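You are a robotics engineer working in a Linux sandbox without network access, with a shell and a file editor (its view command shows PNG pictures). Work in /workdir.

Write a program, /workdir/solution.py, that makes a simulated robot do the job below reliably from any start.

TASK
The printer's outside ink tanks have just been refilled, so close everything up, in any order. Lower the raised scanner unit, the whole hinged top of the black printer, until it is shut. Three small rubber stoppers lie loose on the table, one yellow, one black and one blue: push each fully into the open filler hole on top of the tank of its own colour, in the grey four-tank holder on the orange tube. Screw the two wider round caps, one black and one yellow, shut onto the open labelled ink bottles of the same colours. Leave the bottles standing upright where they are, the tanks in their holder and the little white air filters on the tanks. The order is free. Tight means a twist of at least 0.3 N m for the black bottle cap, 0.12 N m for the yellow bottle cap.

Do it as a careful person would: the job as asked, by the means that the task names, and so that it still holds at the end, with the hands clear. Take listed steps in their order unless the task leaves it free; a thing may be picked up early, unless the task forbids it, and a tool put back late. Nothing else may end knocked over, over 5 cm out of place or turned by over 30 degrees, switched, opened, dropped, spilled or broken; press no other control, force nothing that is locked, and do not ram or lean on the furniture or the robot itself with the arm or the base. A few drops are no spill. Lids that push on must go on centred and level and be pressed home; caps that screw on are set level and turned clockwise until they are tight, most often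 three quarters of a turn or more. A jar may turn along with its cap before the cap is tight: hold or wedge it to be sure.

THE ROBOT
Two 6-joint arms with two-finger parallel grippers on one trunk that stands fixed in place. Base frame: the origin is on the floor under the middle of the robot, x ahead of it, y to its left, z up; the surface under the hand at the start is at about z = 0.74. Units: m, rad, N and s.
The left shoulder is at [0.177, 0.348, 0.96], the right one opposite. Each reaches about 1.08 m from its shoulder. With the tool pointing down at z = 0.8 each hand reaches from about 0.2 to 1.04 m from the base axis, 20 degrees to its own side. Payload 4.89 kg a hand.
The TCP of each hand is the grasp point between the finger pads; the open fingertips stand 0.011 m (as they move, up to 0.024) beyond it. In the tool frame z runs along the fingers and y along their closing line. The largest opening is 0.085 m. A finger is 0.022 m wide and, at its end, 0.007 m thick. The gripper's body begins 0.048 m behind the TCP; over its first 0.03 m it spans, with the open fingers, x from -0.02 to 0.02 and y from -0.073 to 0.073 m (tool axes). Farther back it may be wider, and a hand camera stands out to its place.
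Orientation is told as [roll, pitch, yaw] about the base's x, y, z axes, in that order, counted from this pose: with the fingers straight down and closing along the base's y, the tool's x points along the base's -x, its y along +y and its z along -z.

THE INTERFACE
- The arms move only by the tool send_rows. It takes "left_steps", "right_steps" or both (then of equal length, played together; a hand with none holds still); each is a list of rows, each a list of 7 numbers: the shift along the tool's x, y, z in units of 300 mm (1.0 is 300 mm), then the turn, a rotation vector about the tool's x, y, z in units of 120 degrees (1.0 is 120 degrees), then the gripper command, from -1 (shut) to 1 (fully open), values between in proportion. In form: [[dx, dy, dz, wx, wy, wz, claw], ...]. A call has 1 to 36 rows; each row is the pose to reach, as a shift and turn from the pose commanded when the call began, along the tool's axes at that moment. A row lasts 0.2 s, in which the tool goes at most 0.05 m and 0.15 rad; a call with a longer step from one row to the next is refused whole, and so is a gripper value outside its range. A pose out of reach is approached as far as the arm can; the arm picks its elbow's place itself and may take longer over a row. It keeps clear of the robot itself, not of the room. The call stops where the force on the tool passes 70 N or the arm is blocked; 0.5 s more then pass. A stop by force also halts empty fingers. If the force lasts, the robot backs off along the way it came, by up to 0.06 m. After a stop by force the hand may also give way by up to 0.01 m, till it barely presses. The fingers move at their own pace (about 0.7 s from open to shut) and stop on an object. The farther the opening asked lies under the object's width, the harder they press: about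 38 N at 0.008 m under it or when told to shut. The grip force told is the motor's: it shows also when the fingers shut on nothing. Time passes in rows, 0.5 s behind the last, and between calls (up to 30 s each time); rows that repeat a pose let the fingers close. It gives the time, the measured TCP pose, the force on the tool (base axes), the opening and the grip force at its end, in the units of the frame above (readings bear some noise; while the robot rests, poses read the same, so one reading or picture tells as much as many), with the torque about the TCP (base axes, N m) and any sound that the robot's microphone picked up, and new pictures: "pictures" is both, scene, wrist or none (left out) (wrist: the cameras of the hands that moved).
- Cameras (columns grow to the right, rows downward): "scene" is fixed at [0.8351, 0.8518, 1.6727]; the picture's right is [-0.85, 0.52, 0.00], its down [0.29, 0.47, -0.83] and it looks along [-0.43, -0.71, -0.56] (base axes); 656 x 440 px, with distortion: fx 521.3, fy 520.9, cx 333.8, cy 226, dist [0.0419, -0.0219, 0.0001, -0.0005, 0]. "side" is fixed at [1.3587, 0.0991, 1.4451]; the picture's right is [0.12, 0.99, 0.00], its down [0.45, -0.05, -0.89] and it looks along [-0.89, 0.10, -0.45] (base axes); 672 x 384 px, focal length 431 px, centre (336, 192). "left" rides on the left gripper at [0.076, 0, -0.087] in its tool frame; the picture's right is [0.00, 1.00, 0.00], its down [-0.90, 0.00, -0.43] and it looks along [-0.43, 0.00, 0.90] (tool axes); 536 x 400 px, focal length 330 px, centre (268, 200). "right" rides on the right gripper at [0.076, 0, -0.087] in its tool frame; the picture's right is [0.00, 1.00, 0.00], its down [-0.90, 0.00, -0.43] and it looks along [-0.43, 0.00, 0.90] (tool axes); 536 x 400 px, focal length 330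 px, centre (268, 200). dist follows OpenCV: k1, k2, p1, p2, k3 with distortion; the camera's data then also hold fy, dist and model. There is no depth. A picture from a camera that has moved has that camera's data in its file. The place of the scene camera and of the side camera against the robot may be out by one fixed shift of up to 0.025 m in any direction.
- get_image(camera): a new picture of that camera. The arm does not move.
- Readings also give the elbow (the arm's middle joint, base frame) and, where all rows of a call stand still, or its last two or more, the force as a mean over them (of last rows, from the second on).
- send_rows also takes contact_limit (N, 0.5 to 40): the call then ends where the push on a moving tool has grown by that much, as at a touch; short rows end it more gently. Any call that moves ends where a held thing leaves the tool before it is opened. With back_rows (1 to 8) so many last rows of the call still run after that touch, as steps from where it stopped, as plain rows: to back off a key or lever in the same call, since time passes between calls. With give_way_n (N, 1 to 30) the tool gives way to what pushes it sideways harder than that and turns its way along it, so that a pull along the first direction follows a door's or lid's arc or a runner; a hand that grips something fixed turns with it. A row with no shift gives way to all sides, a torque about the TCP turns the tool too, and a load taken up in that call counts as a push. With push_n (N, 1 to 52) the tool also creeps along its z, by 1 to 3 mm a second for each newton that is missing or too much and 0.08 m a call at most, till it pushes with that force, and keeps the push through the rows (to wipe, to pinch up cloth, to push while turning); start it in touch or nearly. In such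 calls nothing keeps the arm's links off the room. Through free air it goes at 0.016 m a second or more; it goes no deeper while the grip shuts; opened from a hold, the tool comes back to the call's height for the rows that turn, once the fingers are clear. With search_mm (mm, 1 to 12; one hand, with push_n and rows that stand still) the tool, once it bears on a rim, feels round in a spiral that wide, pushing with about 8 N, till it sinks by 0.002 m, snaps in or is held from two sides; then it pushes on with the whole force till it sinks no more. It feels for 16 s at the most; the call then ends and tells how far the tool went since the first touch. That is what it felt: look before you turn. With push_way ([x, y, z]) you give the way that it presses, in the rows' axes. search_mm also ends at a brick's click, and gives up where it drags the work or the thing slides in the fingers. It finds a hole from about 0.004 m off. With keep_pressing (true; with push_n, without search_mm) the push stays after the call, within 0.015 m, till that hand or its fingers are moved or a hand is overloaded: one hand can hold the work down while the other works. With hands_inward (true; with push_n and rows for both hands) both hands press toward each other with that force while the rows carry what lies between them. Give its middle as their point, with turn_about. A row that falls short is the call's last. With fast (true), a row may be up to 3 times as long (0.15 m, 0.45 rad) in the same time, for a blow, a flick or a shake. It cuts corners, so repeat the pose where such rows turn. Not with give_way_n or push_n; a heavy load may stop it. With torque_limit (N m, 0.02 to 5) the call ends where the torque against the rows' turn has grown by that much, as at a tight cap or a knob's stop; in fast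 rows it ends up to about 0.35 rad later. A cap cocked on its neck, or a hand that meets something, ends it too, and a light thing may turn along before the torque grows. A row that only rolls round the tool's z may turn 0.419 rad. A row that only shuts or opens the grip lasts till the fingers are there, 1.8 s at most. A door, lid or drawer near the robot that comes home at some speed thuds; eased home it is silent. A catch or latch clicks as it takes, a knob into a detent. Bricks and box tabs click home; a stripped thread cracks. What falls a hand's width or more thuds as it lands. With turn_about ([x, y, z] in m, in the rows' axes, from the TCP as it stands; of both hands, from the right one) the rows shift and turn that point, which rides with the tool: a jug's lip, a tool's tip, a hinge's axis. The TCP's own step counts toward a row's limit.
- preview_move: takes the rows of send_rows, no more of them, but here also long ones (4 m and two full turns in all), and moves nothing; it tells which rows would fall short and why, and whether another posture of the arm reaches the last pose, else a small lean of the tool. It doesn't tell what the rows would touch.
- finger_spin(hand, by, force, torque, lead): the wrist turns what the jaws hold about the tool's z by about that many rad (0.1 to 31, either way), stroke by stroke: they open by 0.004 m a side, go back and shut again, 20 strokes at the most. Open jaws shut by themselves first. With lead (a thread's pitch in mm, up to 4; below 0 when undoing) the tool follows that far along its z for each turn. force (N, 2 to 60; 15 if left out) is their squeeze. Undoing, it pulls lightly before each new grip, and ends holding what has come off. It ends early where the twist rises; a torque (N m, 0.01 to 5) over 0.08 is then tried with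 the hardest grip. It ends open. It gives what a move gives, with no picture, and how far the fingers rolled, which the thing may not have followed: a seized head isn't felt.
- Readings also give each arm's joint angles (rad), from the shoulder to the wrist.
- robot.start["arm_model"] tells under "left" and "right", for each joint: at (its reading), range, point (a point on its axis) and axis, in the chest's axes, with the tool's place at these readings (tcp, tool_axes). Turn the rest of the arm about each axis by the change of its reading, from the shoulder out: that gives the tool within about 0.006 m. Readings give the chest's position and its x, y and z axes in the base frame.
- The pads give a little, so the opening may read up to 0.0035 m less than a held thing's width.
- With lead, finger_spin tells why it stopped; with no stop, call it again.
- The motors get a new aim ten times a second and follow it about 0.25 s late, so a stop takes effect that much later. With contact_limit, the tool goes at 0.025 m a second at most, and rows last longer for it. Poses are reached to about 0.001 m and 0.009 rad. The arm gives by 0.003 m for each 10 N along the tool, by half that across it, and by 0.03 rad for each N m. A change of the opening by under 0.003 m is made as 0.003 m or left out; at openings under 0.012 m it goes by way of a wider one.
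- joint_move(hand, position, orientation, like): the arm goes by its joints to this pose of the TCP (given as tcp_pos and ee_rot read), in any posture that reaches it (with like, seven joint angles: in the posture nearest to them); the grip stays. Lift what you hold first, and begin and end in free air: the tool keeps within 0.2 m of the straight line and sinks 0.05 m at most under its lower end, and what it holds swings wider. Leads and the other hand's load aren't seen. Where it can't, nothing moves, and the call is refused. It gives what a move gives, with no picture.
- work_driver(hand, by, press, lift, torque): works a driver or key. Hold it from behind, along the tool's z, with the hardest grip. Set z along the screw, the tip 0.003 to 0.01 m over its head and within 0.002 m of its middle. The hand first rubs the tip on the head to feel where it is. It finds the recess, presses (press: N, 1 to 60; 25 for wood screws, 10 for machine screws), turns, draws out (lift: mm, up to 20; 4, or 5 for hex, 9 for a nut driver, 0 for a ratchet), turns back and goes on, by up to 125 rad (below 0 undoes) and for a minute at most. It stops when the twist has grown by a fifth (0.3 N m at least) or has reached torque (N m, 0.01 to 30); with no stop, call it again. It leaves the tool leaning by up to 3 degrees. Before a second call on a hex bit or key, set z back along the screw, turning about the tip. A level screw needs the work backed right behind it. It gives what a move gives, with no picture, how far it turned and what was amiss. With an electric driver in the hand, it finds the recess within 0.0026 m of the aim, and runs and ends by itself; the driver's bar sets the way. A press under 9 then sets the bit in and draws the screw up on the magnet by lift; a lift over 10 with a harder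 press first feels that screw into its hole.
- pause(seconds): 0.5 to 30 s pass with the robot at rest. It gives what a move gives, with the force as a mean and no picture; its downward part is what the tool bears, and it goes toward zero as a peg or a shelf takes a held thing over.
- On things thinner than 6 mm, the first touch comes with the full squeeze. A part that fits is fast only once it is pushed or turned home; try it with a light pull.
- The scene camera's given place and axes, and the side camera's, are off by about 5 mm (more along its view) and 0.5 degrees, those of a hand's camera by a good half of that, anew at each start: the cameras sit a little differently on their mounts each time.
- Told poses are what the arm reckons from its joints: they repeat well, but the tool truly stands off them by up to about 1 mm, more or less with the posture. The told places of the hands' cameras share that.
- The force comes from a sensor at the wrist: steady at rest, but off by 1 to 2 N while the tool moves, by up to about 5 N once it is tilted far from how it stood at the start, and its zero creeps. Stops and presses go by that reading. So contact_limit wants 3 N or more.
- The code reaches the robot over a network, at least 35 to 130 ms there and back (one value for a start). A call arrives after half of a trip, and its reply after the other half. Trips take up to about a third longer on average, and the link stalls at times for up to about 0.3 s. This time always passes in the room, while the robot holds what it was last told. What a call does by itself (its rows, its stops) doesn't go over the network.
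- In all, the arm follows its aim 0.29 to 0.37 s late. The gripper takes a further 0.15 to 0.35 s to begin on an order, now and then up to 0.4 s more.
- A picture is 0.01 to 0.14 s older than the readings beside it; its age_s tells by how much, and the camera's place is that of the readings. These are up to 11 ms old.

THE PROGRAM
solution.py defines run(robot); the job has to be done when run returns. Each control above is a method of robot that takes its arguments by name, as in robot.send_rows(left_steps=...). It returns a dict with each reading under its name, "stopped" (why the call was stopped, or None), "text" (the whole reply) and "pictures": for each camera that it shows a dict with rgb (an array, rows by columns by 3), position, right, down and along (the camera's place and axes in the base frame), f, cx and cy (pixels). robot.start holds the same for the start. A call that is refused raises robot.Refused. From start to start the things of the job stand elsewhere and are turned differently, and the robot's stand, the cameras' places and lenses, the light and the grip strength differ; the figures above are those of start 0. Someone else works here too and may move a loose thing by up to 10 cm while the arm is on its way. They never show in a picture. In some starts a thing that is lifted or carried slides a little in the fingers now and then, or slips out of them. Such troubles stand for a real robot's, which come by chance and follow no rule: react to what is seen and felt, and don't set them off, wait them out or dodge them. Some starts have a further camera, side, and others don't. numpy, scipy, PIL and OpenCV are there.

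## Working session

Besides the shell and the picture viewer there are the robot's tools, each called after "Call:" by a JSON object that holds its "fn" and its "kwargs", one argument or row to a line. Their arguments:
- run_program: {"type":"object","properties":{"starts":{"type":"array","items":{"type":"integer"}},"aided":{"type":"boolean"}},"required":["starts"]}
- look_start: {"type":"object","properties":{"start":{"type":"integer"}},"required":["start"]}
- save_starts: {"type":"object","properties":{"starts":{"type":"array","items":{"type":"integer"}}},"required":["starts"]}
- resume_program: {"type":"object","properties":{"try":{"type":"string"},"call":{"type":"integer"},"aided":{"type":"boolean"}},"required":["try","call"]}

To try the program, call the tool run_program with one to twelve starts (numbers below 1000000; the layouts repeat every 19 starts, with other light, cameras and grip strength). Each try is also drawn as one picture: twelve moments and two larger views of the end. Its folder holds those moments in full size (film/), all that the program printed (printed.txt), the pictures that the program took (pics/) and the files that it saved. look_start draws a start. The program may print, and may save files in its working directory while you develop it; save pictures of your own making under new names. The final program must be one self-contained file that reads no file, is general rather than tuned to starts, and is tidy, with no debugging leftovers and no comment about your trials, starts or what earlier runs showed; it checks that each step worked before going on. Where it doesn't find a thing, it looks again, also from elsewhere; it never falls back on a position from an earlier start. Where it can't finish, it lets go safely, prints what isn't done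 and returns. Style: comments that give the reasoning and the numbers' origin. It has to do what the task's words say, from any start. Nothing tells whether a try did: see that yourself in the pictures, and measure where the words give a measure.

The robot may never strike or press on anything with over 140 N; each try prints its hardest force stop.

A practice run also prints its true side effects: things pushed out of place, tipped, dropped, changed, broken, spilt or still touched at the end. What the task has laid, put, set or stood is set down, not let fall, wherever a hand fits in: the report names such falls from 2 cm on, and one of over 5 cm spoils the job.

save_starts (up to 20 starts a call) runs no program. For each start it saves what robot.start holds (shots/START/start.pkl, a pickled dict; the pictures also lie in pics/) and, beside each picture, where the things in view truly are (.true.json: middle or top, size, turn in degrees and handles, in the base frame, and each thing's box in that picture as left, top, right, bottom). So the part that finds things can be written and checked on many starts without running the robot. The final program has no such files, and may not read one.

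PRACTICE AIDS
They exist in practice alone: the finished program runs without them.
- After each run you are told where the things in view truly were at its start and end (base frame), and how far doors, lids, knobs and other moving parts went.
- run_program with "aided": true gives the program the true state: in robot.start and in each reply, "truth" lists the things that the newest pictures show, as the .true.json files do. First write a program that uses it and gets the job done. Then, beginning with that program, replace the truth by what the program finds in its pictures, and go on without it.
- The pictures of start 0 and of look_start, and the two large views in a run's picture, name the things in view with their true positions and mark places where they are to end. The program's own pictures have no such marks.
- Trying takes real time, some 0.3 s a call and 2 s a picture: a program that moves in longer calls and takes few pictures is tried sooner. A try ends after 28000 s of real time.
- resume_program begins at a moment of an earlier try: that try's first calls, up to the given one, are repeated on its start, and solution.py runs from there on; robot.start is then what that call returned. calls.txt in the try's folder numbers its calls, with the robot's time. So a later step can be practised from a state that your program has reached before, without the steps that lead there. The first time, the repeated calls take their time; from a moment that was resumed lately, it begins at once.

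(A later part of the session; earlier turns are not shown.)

```bash
cd /workdir; cat > survey.py <<'E'
import pickle, json, numpy as np, glob, os
for s in range(19):
    st=pickle.load(open(f'shots/{s}/start.pkl','rb'))
    T={}
    for f in glob.glob(f'shots/{s}/pics/*.true.json'):
        for t in json.load(open(f))['things']: T[t['name']]=t
    print('==',s, list(st['pictures']), st['left_tcp_pos'], st['right_tcp_pos'], st['left_ee_rot'], st['right_ee_rot'], st['chest position'])
    for n,t in sorted(T.items()):
        if 'pivot' in t: print('   ',n,t['centre'],t['handles'],t['axis'],t['pivot'],t['now'])
        else: print('   ',n,t['centre'],t['size'],t['yaw'],t['tilt'],t['foot_top_z'])
E
python3 survey.py
```

```text
== 0 ['scene', 'right', 'left', 'side'] [0.3489, 0.6328, 1.2742] [0.3712, -0.1135, 1.2833] [0.002, 0.0, 0.0] [-0.002, -0.002, 0.002] [-0.0, 0.0001, 0.9599]
    black ink bottle [0.435, -0.183, 0.801] [0.042, 0.042, 0.123] -84.0 0 [0.74, 0.863]
    black ink tank [0.507, -0.052, 0.782] [0.041, 0.041, 0.078] -90.0 0 [0.743, 0.822]
    black tank stopper [0.39, -0.11, 0.748] [0.018, 0.018, 0.017] -90.0 0 [0.74, 0.757]
    cyan ink tank [0.552, -0.052, 0.782] [0.041, 0.041, 0.078] -90.0 0 [0.743, 0.822]
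    cyan tank stopper [0.33, -0.05, 0.748] [0.018, 0.018, 0.017] -90.0 0 [0.74, 0.757]
    scanner unit [0.954, 0.239, 0.987] [[0.814, 0.19, 1.086]] [0.0, 1.0, 0.0] [1.075, 0.25, 0.886] 31.3
    spray bottle trigger [0.555, 0.587, 0.965] [[0.555, 0.593, 0.96]] [-1.0, 0.0, 0.0] [0.555, 0.582, 0.988] -0.0
    yellow ink bottle [0.431, 0.138, 0.801] [0.042, 0.042, 0.123] -127.0 0 [0.74, 0.863]
    yellow ink tank [0.508, -0.008, 0.782] [0.041, 0.041, 0.078] -90.0 0 [0.743, 0.822]
    yellow tank stopper [0.37, 0.02, 0.748] [0.018, 0.018, 0.017] -90.0 0 [0.74, 0.757]
== 1 ['scene', 'right', 'left', 'side'] [0.3794, 0.5957, 1.2459] [0.4919, -0.2704, 1.2455] [0.0, 0.0, 0.0] [0.0, -0.002, -0.002] [-0.0001, 0.0, 0.9599]
    black ink bottle [0.357, -0.483, 0.801] [0.042, 0.042, 0.123] -66.0 0 [0.74, 0.863]
    black ink tank [0.508, -0.102, 0.782] [0.041, 0.041, 0.078] -90.0 0 [0.743, 0.822]
    black tank stopper [0.39, -0.16, 0.748] [0.018, 0.018, 0.017] -90.0 0 [0.74, 0.757]
    cyan ink tank [0.552, -0.102, 0.782] [0.041, 0.041, 0.078] -90.0 0 [0.743, 0.822]
    cyan tank stopper [0.33, -0.1, 0.748] [0.018, 0.018, 0.017] -90.0 0 [0.74, 0.757]
    scanner unit [0.954, 0.189, 0.987] [[0.814, 0.14, 1.086]] [0.0, 1.0, 0.0] [1.075, 0.2, 0.886] 31.3
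    spray bottle trigger [0.555, 0.537, 0.965] [[0.555, 0.543, 0.96]] [-1.0, 0.0, 0.0] [0.555, 0.532, 0.988] -0.0
    yellow ink bottle [0.377, 0.326, 0.801] [0.042, 0.042, 0.123] 31.0 0 [0.74, 0.863]
    yellow ink tank [0.508, -0.058, 0.782] [0.041, 0.041, 0.078] -90.0 0 [0.743, 0.822]
    yellow tank stopper [0.37, -0.03, 0.748] [0.018, 0.018, 0.017] -90.0 0 [0.74, 0.757]
== 2 ['scene', 'right', 'left', 'side'] [0.3913, 0.5757, 1.2459] [0.4833, -0.2848, 1.246] [0.0, 0.0, 0.0] [0.0, -0.002, 0.0] [-0.0, -0.0, 0.9601]
    black ink bottle [0.44, -0.451, 0.801] [0.042, 0.042, 0.123] 130.0 0 [0.74, 0.863]
    black ink tank [0.558, -0.102, 0.782] [0.041, 0.041, 0.078] -90.0 0 [0.743, 0.822]
    black tank stopper [0.44, -0.16, 0.748] [0.018, 0.018, 0.017] -90.0 0 [0.74, 0.757]
    cyan ink tank [0.602, -0.102, 0.782] [0.041, 0.041, 0.078] -90.0 0 [0.743, 0.822]
    cyan tank stopper [0.38, -0.1, 0.748] [0.018, 0.018, 0.017] -90.0 0 [0.74, 0.757]
    scanner unit [1.004, 0.189, 0.987] [[0.864, 0.14, 1.086]] [0.0, 1.0, 0.0] [1.125, 0.2, 0.886] 31.3
    spray bottle trigger [0.605, 0.537, 0.965] [[0.605, 0.543, 0.96]] [-1.0, 0.0, 0.0] [0.605, 0.532, 0.988] -0.0
    yellow ink bottle [0.426, 0.031, 0.801] [0.042, 0.042, 0.123] -120.0 0 [0.74, 0.863]
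    yellow ink tank [0.558, -0.058, 0.782] [0.041, 0.041, 0.078] -90.0 0 [0.743, 0.822]
    yellow tank stopper [0.42, -0.03, 0.748] [0.018, 0.018, 0.017] -90.0 0 [0.74, 0.757]
== 3 ['scene', 'right', 'left', 'side'] [0.3517, 0.1639, 1.3212] [0.3647, -0.1331, 1.3303] [0.0, -0.001, 0.0] [0.0, 0.0, 0.0] [0.0, 0.0001, 0.96]
    black ink bottle [0.399, -0.35, 0.801] [0.042, 0.042, 0.123] 66.0 0 [0.74, 0.863]
    black ink tank [0.458, -0.052, 0.782] [0.041, 0.041, 0.078] -90.0 0 [0.743, 0.822]
    black tank stopper [0.34, -0.11, 0.748] [0.018, 0.018, 0.017] -90.0 0 [0.74, 0.757]
    cyan ink tank [0.502, -0.052, 0.782] [0.041, 0.041, 0.078] -90.0 0 [0.743, 0.822]
    cyan tank stopper [0.28, -0.05, 0.748] [0.018, 0.018, 0.017] -90.0 0 [0.74, 0.757]
    scanner unit [0.904, 0.239, 0.987] [[0.764, 0.19, 1.086]] [0.0, 1.0, 0.0] [1.025, 0.25, 0.886] 31.3
    yellow ink bottle [0.359, 0.352, 0.801] [0.042, 0.042, 0.123] -133.0 0 [0.74, 0.863]
    yellow ink tank [0.458, -0.008, 0.782] [0.041, 0.041, 0.078] -90.0 0 [0.743, 0.822]
    yellow tank stopper [0.32, 0.02, 0.748] [0.018, 0.018, 0.017] -90.0 0 [0.74, 0.757]
== 4 ['scene', 'right', 'left', 'side'] [0.3683, 0.1222, 1.2953] [0.3456, -0.1762, 1.333] [0.0, 0.0, -0.002] [0.0, 0.0, 0.0] [-0.0001, 0.0001, 0.96]
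    black ink bottle [0.45, -0.416, 0.801] [0.042, 0.042, 0.123] 173.0 0 [0.74, 0.863]
    black ink tank [0.457, -0.052, 0.782] [0.041, 0.041, 0.078] -90.0 0 [0.743, 0.822]
    black tank stopper [0.34, -0.11, 0.748] [0.018, 0.018, 0.017] -90.0 0 [0.74, 0.757]
    cyan ink tank [0.502, -0.052, 0.782] [0.041, 0.041, 0.078] -90.0 0 [0.743, 0.822]
    cyan tank stopper [0.28, -0.05, 0.748] [0.018, 0.018, 0.017] -90.0 0 [0.74, 0.757]
    scanner unit [0.904, 0.239, 0.987] [[0.764, 0.19, 1.086]] [0.0, 1.0, 0.0] [1.025, 0.25, 0.886] 31.3
    yellow ink bottle [0.42, 0.111, 0.801] [0.042, 0.042, 0.123] -169.0 0 [0.74, 0.863]
    yellow ink tank [0.457, -0.008, 0.782] [0.041, 0.041, 0.078] -90.0 0 [0.743, 0.822]
    yellow tank stopper [0.32, 0.02, 0.748] [0.018, 0.018, 0.017] -90.0 0 [0.74, 0.757]
== 5 ['scene', 'right', 'left', 'side'] [0.3357, 0.1948, 1.3379] [0.3701, -0.1164, 1.2844] [0.0, 0.0, -0.002] [0.0, 0.0, 0.0] [0.0001, -0.0, 0.9599]
    black ink bottle [0.389, -0.305, 0.801] [0.042, 0.042, 0.123] -85.0 0 [0.74, 0.863]
    black ink tank [0.558, -0.002, 0.782] [0.041, 0.041, 0.078] -90.0 0 [0.743, 0.822]
    black tank stopper [0.44, -0.06, 0.748] [0.018, 0.018, 0.017] -90.0 0 [0.74, 0.757]
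    cyan ink tank [0.603, -0.002, 0.782] [0.041, 0.041, 0.078] -90.0 0 [0.743, 0.822]
    cyan tank stopper [0.38, 0.0, 0.748] [0.018, 0.018, 0.017] -90.0 0 [0.74, 0.757]
    scanner unit [1.004, 0.289, 0.987] [[0.864, 0.24, 1.086]] [0.0, 1.0, 0.0] [1.125, 0.3, 0.886] 31.3
    yellow ink bottle [0.365, 0.293, 0.801] [0.042, 0.042, 0.123] 162.0 0 [0.74, 0.863]
    yellow ink tank [0.558, 0.042, 0.782] [0.041, 0.041, 0.078] -90.0 0 [0.743, 0.822]
    yellow tank stopper [0.42, 0.07, 0.748] [0.018, 0.018, 0.017] -90.0 0 [0.74, 0.757]
== 6 ['scene', 'right', 'left', 'side'] [0.4003, 0.5711, 1.2881] [0.3833, -0.2779, 1.3003] [0.0, 0.0, 0.0] [0.002, -0.002, 0.0] [-0.0, 0.0002, 0.9598]
    black ink bottle [0.556, -0.377, 0.801] [0.042, 0.042, 0.123] 2.0 0 [0.74, 0.863]
    black ink tank [0.558, -0.102, 0.782] [0.041, 0.041, 0.078] -90.0 0 [0.743, 0.822]
    black tank stopper [0.44, -0.16, 0.748] [0.018, 0.018, 0.017] -90.0 0 [0.74, 0.757]
    cyan ink tank [0.602, -0.102, 0.782] [0.041, 0.041, 0.078] -90.0 0 [0.743, 0.822]
    cyan tank stopper [0.38, -0.1, 0.748] [0.018, 0.018, 0.017] -90.0 0 [0.74, 0.757]
    scanner unit [1.004, 0.189, 0.987] [[0.864, 0.14, 1.086]] [0.0, 1.0, 0.0] [1.125, 0.2, 0.886] 31.3
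    spray bottle trigger [0.605, 0.537, 0.965] [[0.605, 0.543, 0.96]] [-1.0, 0.0, 0.0] [0.605, 0.532, 0.988] -0.0
    yellow ink bottle [0.333, -0.047, 0.801] [0.042, 0.042, 0.123] 146.0 0 [0.74, 0.863]
    yellow ink tank [0.558, -0.058, 0.782] [0.041, 0.041, 0.078] -90.0 0 [0.743, 0.822]
    yellow tank stopper [0.42, -0.03, 0.748] [0.018, 0.018, 0.017] -90.0 0 [0.74, 0.757]
== 7 ['scene', 'right', 'left', 'side'] [0.3558, 0.1546, 1.3344] [0.4507, -0.1491, 1.2457] [0.0, 0.0, 0.0] [0.0, -0.002, 0.0] [-0.0002, -0.0002, 0.9599]
    black ink bottle [0.458, -0.35, 0.801] [0.042, 0.042, 0.123] 18.0 0 [0.74, 0.863]
    black ink tank [0.608, -0.002, 0.782] [0.041, 0.041, 0.078] -90.0 0 [0.743, 0.822]
    black tank stopper [0.49, -0.06, 0.748] [0.018, 0.018, 0.017] -90.0 0 [0.74, 0.757]
    cyan ink tank [0.653, -0.002, 0.782] [0.041, 0.041, 0.078] -90.0 0 [0.743, 0.822]
    cyan tank stopper [0.43, 0.0, 0.748] [0.018, 0.018, 0.017] -90.0 0 [0.74, 0.757]
    scanner unit [1.054, 0.289, 0.987] [[0.914, 0.24, 1.086]] [0.0, 1.0, 0.0] [1.175, 0.3, 0.886] 31.3
    yellow ink bottle [0.515, 0.231, 0.801] [0.042, 0.042, 0.123] 26.0 0 [0.74, 0.863]
    yellow ink tank [0.608, 0.042, 0.782] [0.041, 0.041, 0.078] -90.0 0 [0.743, 0.822]
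    yellow tank stopper [0.47, 0.07, 0.748] [0.018, 0.018, 0.017] -90.0 0 [0.74, 0.757]
== 8 ['scene', 'right', 'left', 'side'] [0.3245, 0.2127, 1.3163] [0.3781, -0.0884, 1.245] [0.0, -0.002, 0.0] [0.0, 0.0, -0.004] [0.0, 0.0, 0.96]
    black ink bottle [0.386, -0.195, 0.801] [0.042, 0.042, 0.123] 66.0 0 [0.74, 0.863]
    black ink tank [0.508, 0.048, 0.782] [0.041, 0.041, 0.078] -90.0 0 [0.743, 0.822]
    black tank stopper [0.39, -0.01, 0.748] [0.018, 0.018, 0.017] -90.0 0 [0.74, 0.757]
    cyan ink tank [0.553, 0.048, 0.782] [0.041, 0.041, 0.078] -90.0 0 [0.743, 0.822]
    cyan tank stopper [0.33, 0.05, 0.748] [0.018, 0.018, 0.017] -90.0 0 [0.74, 0.757]
    scanner unit [0.954, 0.339, 0.987] [[0.814, 0.29, 1.086]] [0.0, 1.0, 0.0] [1.075, 0.35, 0.886] 31.3
    yellow ink bottle [0.41, 0.056, 0.801] [0.042, 0.042, 0.123] 116.0 0 [0.74, 0.863]
    yellow ink tank [0.508, 0.092, 0.782] [0.041, 0.041, 0.078] -90.0 0 [0.743, 0.822]
    yellow tank stopper [0.37, 0.12, 0.748] [0.018, 0.018, 0.017] -90.0 0 [0.74, 0.757]
== 9 ['scene', 'right', 'left', 'side'] [0.3734, 0.1062, 1.3032] [0.3344, -0.1957, 1.3438] [0.0, 0.0, 0.0] [0.0, 0.0, 0.0] [-0.0002, 0.0001, 0.96]
    black ink bottle [0.429, -0.395, 0.801] [0.042, 0.042, 0.123] 11.0 0 [0.74, 0.863]
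    black ink tank [0.558, -0.102, 0.782] [0.041, 0.041, 0.078] -90.0 0 [0.743, 0.822]
    black tank stopper [0.44, -0.16, 0.748] [0.018, 0.018, 0.017] -90.0 0 [0.74, 0.757]
    cyan ink tank [0.602, -0.102, 0.782] [0.041, 0.041, 0.078] -90.0 0 [0.743, 0.822]
    cyan tank stopper [0.38, -0.1, 0.748] [0.018, 0.018, 0.017] -90.0 0 [0.74, 0.757]
    scanner unit [1.004, 0.189, 0.987] [[0.864, 0.14, 1.086]] [0.0, 1.0, 0.0] [1.125, 0.2, 0.886] 31.3
    yellow ink bottle [0.539, 0.1, 0.801] [0.042, 0.042, 0.123] 14.0 0 [0.74, 0.863]
    yellow ink tank [0.558, -0.058, 0.782] [0.041, 0.041, 0.078] -90.0 0 [0.743, 0.822]
    yellow tank stopper [0.42, -0.03, 0.748] [0.018, 0.018, 0.017] -90.0 0 [0.74, 0.757]
== 10 ['scene', 'right', 'left', 'side'] [0.4252, 0.2102, 1.2752] [0.4476, -0.1579, 1.2464] [0.0, 0.0, 0.0] [0.0, -0.002, -0.002] [-0.0001, 0.0001, 0.9599]
    air filter [0.541, -0.018, 0.83] [0.011, 0.011, 0.016] -90.0 0 [0.822, 0.838]
    black ink bottle [0.477, -0.268, 0.801] [0.042, 0.042, 0.123] -46.0 0 [0.74, 0.863]
    black ink tank [0.508, -0.052, 0.782] [0.041, 0.041, 0.078] -90.0 0 [0.743, 0.822]
    black tank stopper [0.39, -0.11, 0.748] [0.018, 0.018, 0.017] -90.0 0 [0.74, 0.757]
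    cyan ink tank [0.552, -0.052, 0.782] [0.041, 0.041, 0.078] -90.0 0 [0.743, 0.822]
    cyan tank stopper [0.33, -0.05, 0.748] [0.018, 0.018, 0.017] -90.0 0 [0.74, 0.757]
    scanner unit [0.954, 0.239, 0.987] [[0.814, 0.19, 1.086]] [0.0, 1.0, 0.0] [1.075, 0.25, 0.886] 31.3
    yellow ink bottle [0.364, 0.244, 0.801] [0.042, 0.042, 0.123] -104.0 0 [0.74, 0.863]
    yellow ink tank [0.508, -0.008, 0.782] [0.041, 0.041, 0.078] -90.0 0 [0.743, 0.822]
    yellow tank stopper [0.37, 0.02, 0.748] [0.018, 0.018, 0.017] -90.0 0 [0.74, 0.757]
== 11 ['scene', 'right', 'left', 'side'] [0.4097, 0.2397, 1.269] [0.4348, -0.1904, 1.2458] [0.0, 0.0, 0.0] [-0.004, -0.003, 0.003] [0.0001, 0.0001, 0.9597]
    black ink bottle [0.479, -0.258, 0.801] [0.042, 0.042, 0.123] 37.0 0 [0.74, 0.863]
    black ink tank [0.558, -0.052, 0.782] [0.041, 0.041, 0.078] -90.0 0 [0.743, 0.822]
    black tank stopper [0.44, -0.11, 0.748] [0.018, 0.018, 0.017] -90.0 0 [0.74, 0.757]
    cyan ink tank [0.603, -0.052, 0.782] [0.041, 0.041, 0.078] -90.0 0 [0.743, 0.822]
    cyan tank stopper [0.38, -0.05, 0.748] [0.018, 0.018, 0.017] -90.0 0 [0.74, 0.757]
    scanner unit [1.004, 0.24, 0.987] [[0.864, 0.19, 1.086]] [0.0, 1.0, 0.0] [1.125, 0.25, 0.886] 31.3
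    yellow ink bottle [0.429, 0.357, 0.801] [0.042, 0.042, 0.123] 8.0 0 [0.74, 0.863]
    yellow ink tank [0.558, -0.008, 0.782] [0.041, 0.041, 0.078] -90.0 0 [0.743, 0.822]
    yellow tank stopper [0.42, 0.02, 0.748] [0.018, 0.018, 0.017] -90.0 0 [0.74, 0.757]
== 12 ['scene', 'right', 'left', 'side'] [0.3655, 0.6105, 1.2453] [0.4837, -0.2849, 1.2461] [0.0, 0.002, 0.002] [0.0, -0.003, -0.001] [-0.0, -0.0, 0.96]
    black ink bottle [0.399, -0.408, 0.801] [0.042, 0.042, 0.123] -47.0 0 [0.74, 0.863]
    black ink tank [0.608, -0.102, 0.782] [0.041, 0.041, 0.078] -90.0 0 [0.743, 0.822]
    black tank stopper [0.49, -0.16, 0.748] [0.018, 0.018, 0.017] -90.0 0 [0.74, 0.757]
    cyan ink tank [0.652, -0.102, 0.782] [0.041, 0.041, 0.078] -90.0 0 [0.743, 0.822]
    cyan tank stopper [0.43, -0.1, 0.748] [0.018, 0.018, 0.017] -90.0 0 [0.74, 0.757]
    scanner unit [1.054, 0.189, 0.987] [[0.914, 0.14, 1.086]] [0.0, 1.0, 0.0] [1.175, 0.2, 0.886] 31.3
    spray bottle trigger [0.655, 0.537, 0.965] [[0.655, 0.543, 0.96]] [-1.0, 0.0, 0.0] [0.655, 0.532, 0.988] -0.0
    yellow ink bottle [0.556, 0.336, 0.801] [0.042, 0.042, 0.123] -4.0 0 [0.74, 0.863]
    yellow ink tank [0.608, -0.058, 0.782] [0.041, 0.041, 0.078] -90.0 0 [0.743, 0.822]
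    yellow tank stopper [0.47, -0.03, 0.748] [0.018, 0.018, 0.017] -90.0 0 [0.74, 0.757]
== 13 ['scene', 'right', 'left', 'side'] [0.3862, 0.5832, 1.2885] [0.3298, -0.2042, 1.3019] [-0.002, -0.001, 0.0] [0.0, 0.0, 0.0] [0.0, -0.0001, 0.96]
    black ink bottle [0.464, -0.307, 0.801] [0.042, 0.042, 0.123] -77.0 0 [0.74, 0.863]
    black ink tank [0.557, -0.102, 0.782] [0.041, 0.041, 0.078] -90.0 0 [0.743, 0.822]
    black tank stopper [0.44, -0.16, 0.748] [0.018, 0.018, 0.017] -90.0 0 [0.74, 0.757]
    cyan ink tank [0.603, -0.102, 0.782] [0.041, 0.041, 0.078] -90.0 0 [0.743, 0.822]
    cyan tank stopper [0.38, -0.1, 0.748] [0.018, 0.018, 0.017] -90.0 0 [0.74, 0.757]
    scanner unit [1.004, 0.19, 0.987] [[0.864, 0.14, 1.086]] [0.0, 1.0, 0.0] [1.125, 0.2, 0.886] 31.3
    spray bottle trigger [0.605, 0.537, 0.965] [[0.605, 0.544, 0.96]] [-1.0, 0.0, 0.0] [0.605, 0.533, 0.988] -0.0
    yellow ink bottle [0.478, -0.063, 0.801] [0.042, 0.042, 0.123] 169.0 0 [0.74, 0.863]
    yellow ink tank [0.558, -0.058, 0.782] [0.041, 0.041, 0.078] -90.0 0 [0.743, 0.822]
    yellow tank stopper [0.42, -0.03, 0.748] [0.018, 0.018, 0.017] -90.0 0 [0.74, 0.757]
== 14 ['scene', 'right', 'left', 'side'] [0.3736, 0.1047, 1.3109] [0.4303, -0.1994, 1.2467] [0.0, 0.0, -0.001] [0.0, -0.003, 0.002] [-0.0001, 0.0001, 0.96]
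    black ink bottle [0.445, -0.504, 0.801] [0.042, 0.042, 0.123] -124.0 0 [0.74, 0.863]
    black ink tank [0.558, -0.102, 0.782] [0.041, 0.041, 0.078] -90.0 0 [0.743, 0.822]
    black tank stopper [0.44, -0.16, 0.748] [0.018, 0.018, 0.017] -90.0 0 [0.74, 0.757]
    cyan ink tank [0.602, -0.102, 0.782] [0.041, 0.041, 0.078] -90.0 0 [0.743, 0.822]
    cyan tank stopper [0.38, -0.1, 0.748] [0.018, 0.018, 0.017] -90.0 0 [0.74, 0.757]
    scanner unit [1.004, 0.189, 0.987] [[0.864, 0.14, 1.086]] [0.0, 1.0, 0.0] [1.125, 0.2, 0.886] 31.3
    yellow ink bottle [0.468, 0.193, 0.801] [0.042, 0.042, 0.123] -155.0 0 [0.74, 0.863]
    yellow ink tank [0.558, -0.058, 0.782] [0.041, 0.041, 0.078] -90.0 0 [0.743, 0.822]
    yellow tank stopper [0.42, -0.03, 0.748] [0.018, 0.018, 0.017] -90.0 0 [0.74, 0.757]
== 15 ['scene', 'right', 'left', 'side'] [0.4044, 0.5818, 1.2459] [0.4953, -0.2627, 1.2459] [0.0, 0.0, 0.0] [0.002, -0.002, 0.0] [0.0, 0.0, 0.9598]
    black ink bottle [0.535, -0.34, 0.801] [0.042, 0.042, 0.123] -66.0 0 [0.74, 0.863]
    black ink tank [0.557, -0.102, 0.782] [0.041, 0.041, 0.078] -90.0 0 [0.743, 0.822]
    black tank stopper [0.44, -0.16, 0.748] [0.018, 0.018, 0.017] -90.0 0 [0.74, 0.757]
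    cyan ink tank [0.602, -0.102, 0.782] [0.041, 0.041, 0.078] -90.0 0 [0.743, 0.822]
    cyan tank stopper [0.38, -0.1, 0.748] [0.018, 0.018, 0.017] -90.0 0 [0.74, 0.757]
    scanner unit [1.004, 0.189, 0.987] [[0.864, 0.14, 1.086]] [0.0, 1.0, 0.0] [1.125, 0.2, 0.886] 31.3
    spray bottle trigger [0.605, 0.537, 0.965] [[0.605, 0.543, 0.96]] [-1.0, 0.0, 0.0] [0.605, 0.532, 0.988] -0.0
    yellow ink bottle [0.509, 0.073, 0.801] [0.042, 0.042, 0.123] -174.0 0 [0.74, 0.863]
    yellow ink tank [0.557, -0.058, 0.782] [0.041, 0.041, 0.078] -90.0 0 [0.743, 0.822]
    yellow tank stopper [0.42, -0.03, 0.748] [0.018, 0.018, 0.017] -90.0 0 [0.74, 0.757]
== 16 ['scene', 'right', 'left', 'side'] [0.3585, 0.1488, 1.3076] [0.4267, -0.2067, 1.2454] [0.0, 0.002, 0.0] [0.0, 0.0, 0.0] [-0.0001, 0.0002, 0.9601]
    black ink bottle [0.518, -0.302, 0.801] [0.042, 0.042, 0.123] -88.0 0 [0.74, 0.863]
    black ink tank [0.608, -0.102, 0.782] [0.041, 0.041, 0.078] -90.0 0 [0.743, 0.822]
    black tank stopper [0.49, -0.16, 0.748] [0.018, 0.018, 0.017] -90.0 0 [0.74, 0.757]
    cyan ink tank [0.652, -0.102, 0.782] [0.041, 0.041, 0.078] -90.0 0 [0.743, 0.822]
    cyan tank stopper [0.43, -0.1, 0.748] [0.018, 0.018, 0.017] -90.0 0 [0.74, 0.757]
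    scanner unit [1.054, 0.189, 0.987] [[0.914, 0.14, 1.086]] [0.0, 1.0, 0.0] [1.175, 0.2, 0.886] 31.3
    yellow ink bottle [0.492, 0.018, 0.801] [0.042, 0.042, 0.123] -170.0 0 [0.74, 0.863]
    yellow ink tank [0.608, -0.058, 0.782] [0.041, 0.041, 0.078] -90.0 0 [0.743, 0.822]
    yellow tank stopper [0.47, -0.03, 0.748] [0.018, 0.018, 0.017] -90.0 0 [0.74, 0.757]
== 17 ['scene', 'right', 'left', 'side'] [0.3328, 0.1992, 1.3375] [0.3779, -0.0878, 1.2451] [-0.002, -0.002, 0.0] [0.0, 0.002, 0.0] [-0.0, 0.0, 0.9599]
    air filter [0.519, 0.008, 0.83] [0.011, 0.011, 0.016] -90.0 0 [0.822, 0.838]
    black ink bottle [0.403, -0.264, 0.801] [0.042, 0.042, 0.123] -5.0 0 [0.74, 0.863]
    black ink tank [0.508, -0.002, 0.782] [0.041, 0.041, 0.078] -90.0 0 [0.743, 0.822]
    black tank stopper [0.39, -0.06, 0.748] [0.018, 0.018, 0.017] -90.0 0 [0.74, 0.757]
    cyan ink tank [0.553, -0.002, 0.782] [0.041, 0.041, 0.078] -90.0 0 [0.743, 0.822]
    cyan tank stopper [0.33, 0.0, 0.748] [0.018, 0.018, 0.017] -90.0 0 [0.74, 0.757]
    scanner unit [0.954, 0.289, 0.987] [[0.814, 0.24, 1.086]] [0.0, 1.0, 0.0] [1.075, 0.3, 0.886] 31.3
    yellow ink bottle [0.298, 0.145, 0.801] [0.042, 0.042, 0.123] 42.0 0 [0.74, 0.863]
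    yellow ink tank [0.508, 0.042, 0.782] [0.041, 0.041, 0.078] -90.0 0 [0.743, 0.822]
    yellow tank stopper [0.37, 0.07, 0.748] [0.018, 0.018, 0.017] -90.0 0 [0.74, 0.757]
== 18 ['scene', 'right', 'left', 'side'] [0.3683, 0.6088, 1.2456] [0.3611, -0.1426, 1.2998] [0.0, 0.0, 0.0] [0.0, 0.0, 0.0] [0.0002, 0.0, 0.96]
    black ink bottle [0.38, -0.253, 0.801] [0.042, 0.042, 0.123] 167.0 0 [0.74, 0.863]
    black ink tank [0.458, -0.102, 0.782] [0.041, 0.041, 0.078] -90.0 0 [0.743, 0.822]
    black tank stopper [0.34, -0.16, 0.748] [0.018, 0.018, 0.017] -90.0 0 [0.74, 0.757]
    cyan ink tank [0.502, -0.102, 0.782] [0.041, 0.041, 0.078] -90.0 0 [0.743, 0.822]
    cyan tank stopper [0.28, -0.1, 0.748] [0.018, 0.018, 0.017] -90.0 0 [0.74, 0.757]
    scanner unit [0.904, 0.189, 0.987] [[0.764, 0.14, 1.086]] [0.0, 1.0, 0.0] [1.025, 0.2, 0.886] 31.3
    spray bottle [0.505, 0.5, 0.875] [0.111, 0.058, 0.27] -90.0 0 [0.74, 1.01]
    spray bottle trigger [0.505, 0.537, 0.965] [[0.505, 0.543, 0.96]] [-1.0, 0.0, 0.0] [0.505, 0.532, 0.988] -0.0
    yellow ink bottle [0.307, 0.225, 0.801] [0.042, 0.042, 0.123] 135.0 0 [0.74, 0.863]
    yellow ink tank [0.458, -0.058, 0.782] [0.041, 0.041, 0.078] -90.0 0 [0.743, 0.822]
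    yellow tank stopper [0.32, -0.03, 0.748] [0.018, 0.018, 0.017] -90.0 0 [0.74, 0.757]
```

```bash
cd /workdir; mkdir -p v; cat > mont.py <<'E'
import pickle, numpy as np, cv2, sys
cam=sys.argv[1]; ids=[int(a) for a in sys.argv[2].split(',')]; out=sys.argv[3]
ims=[]
for s in ids:
    st=pickle.load(open(f'shots/{s}/start.pkl','rb'))
    if cam not in st['pictures']: continue
    im=st['pictures'][cam]['rgb'][:,:,::-1].copy()
    cv2.putText(im,str(s),(5,20),0,0.7,(0,255,0),2)
    ims.append(im)
n=3
while len(ims)%n: ims.append(np.zeros_like(ims[0]))
cv2.imwrite(out,np.vstack([np.hstack(ims[i:i+n]) for i in range(0,len(ims),n)]))
E
python3 mont.py right 0,1,2,3,4,5,6,7,8 v/r0.png; python3 mont.py right 9,10,11,12,13,14,15,16,17 v/r1.png; python3 mont.py scene 0,1,2,3,4,5,6,7,8 v/s0.png;
```

```text
(no output)
```

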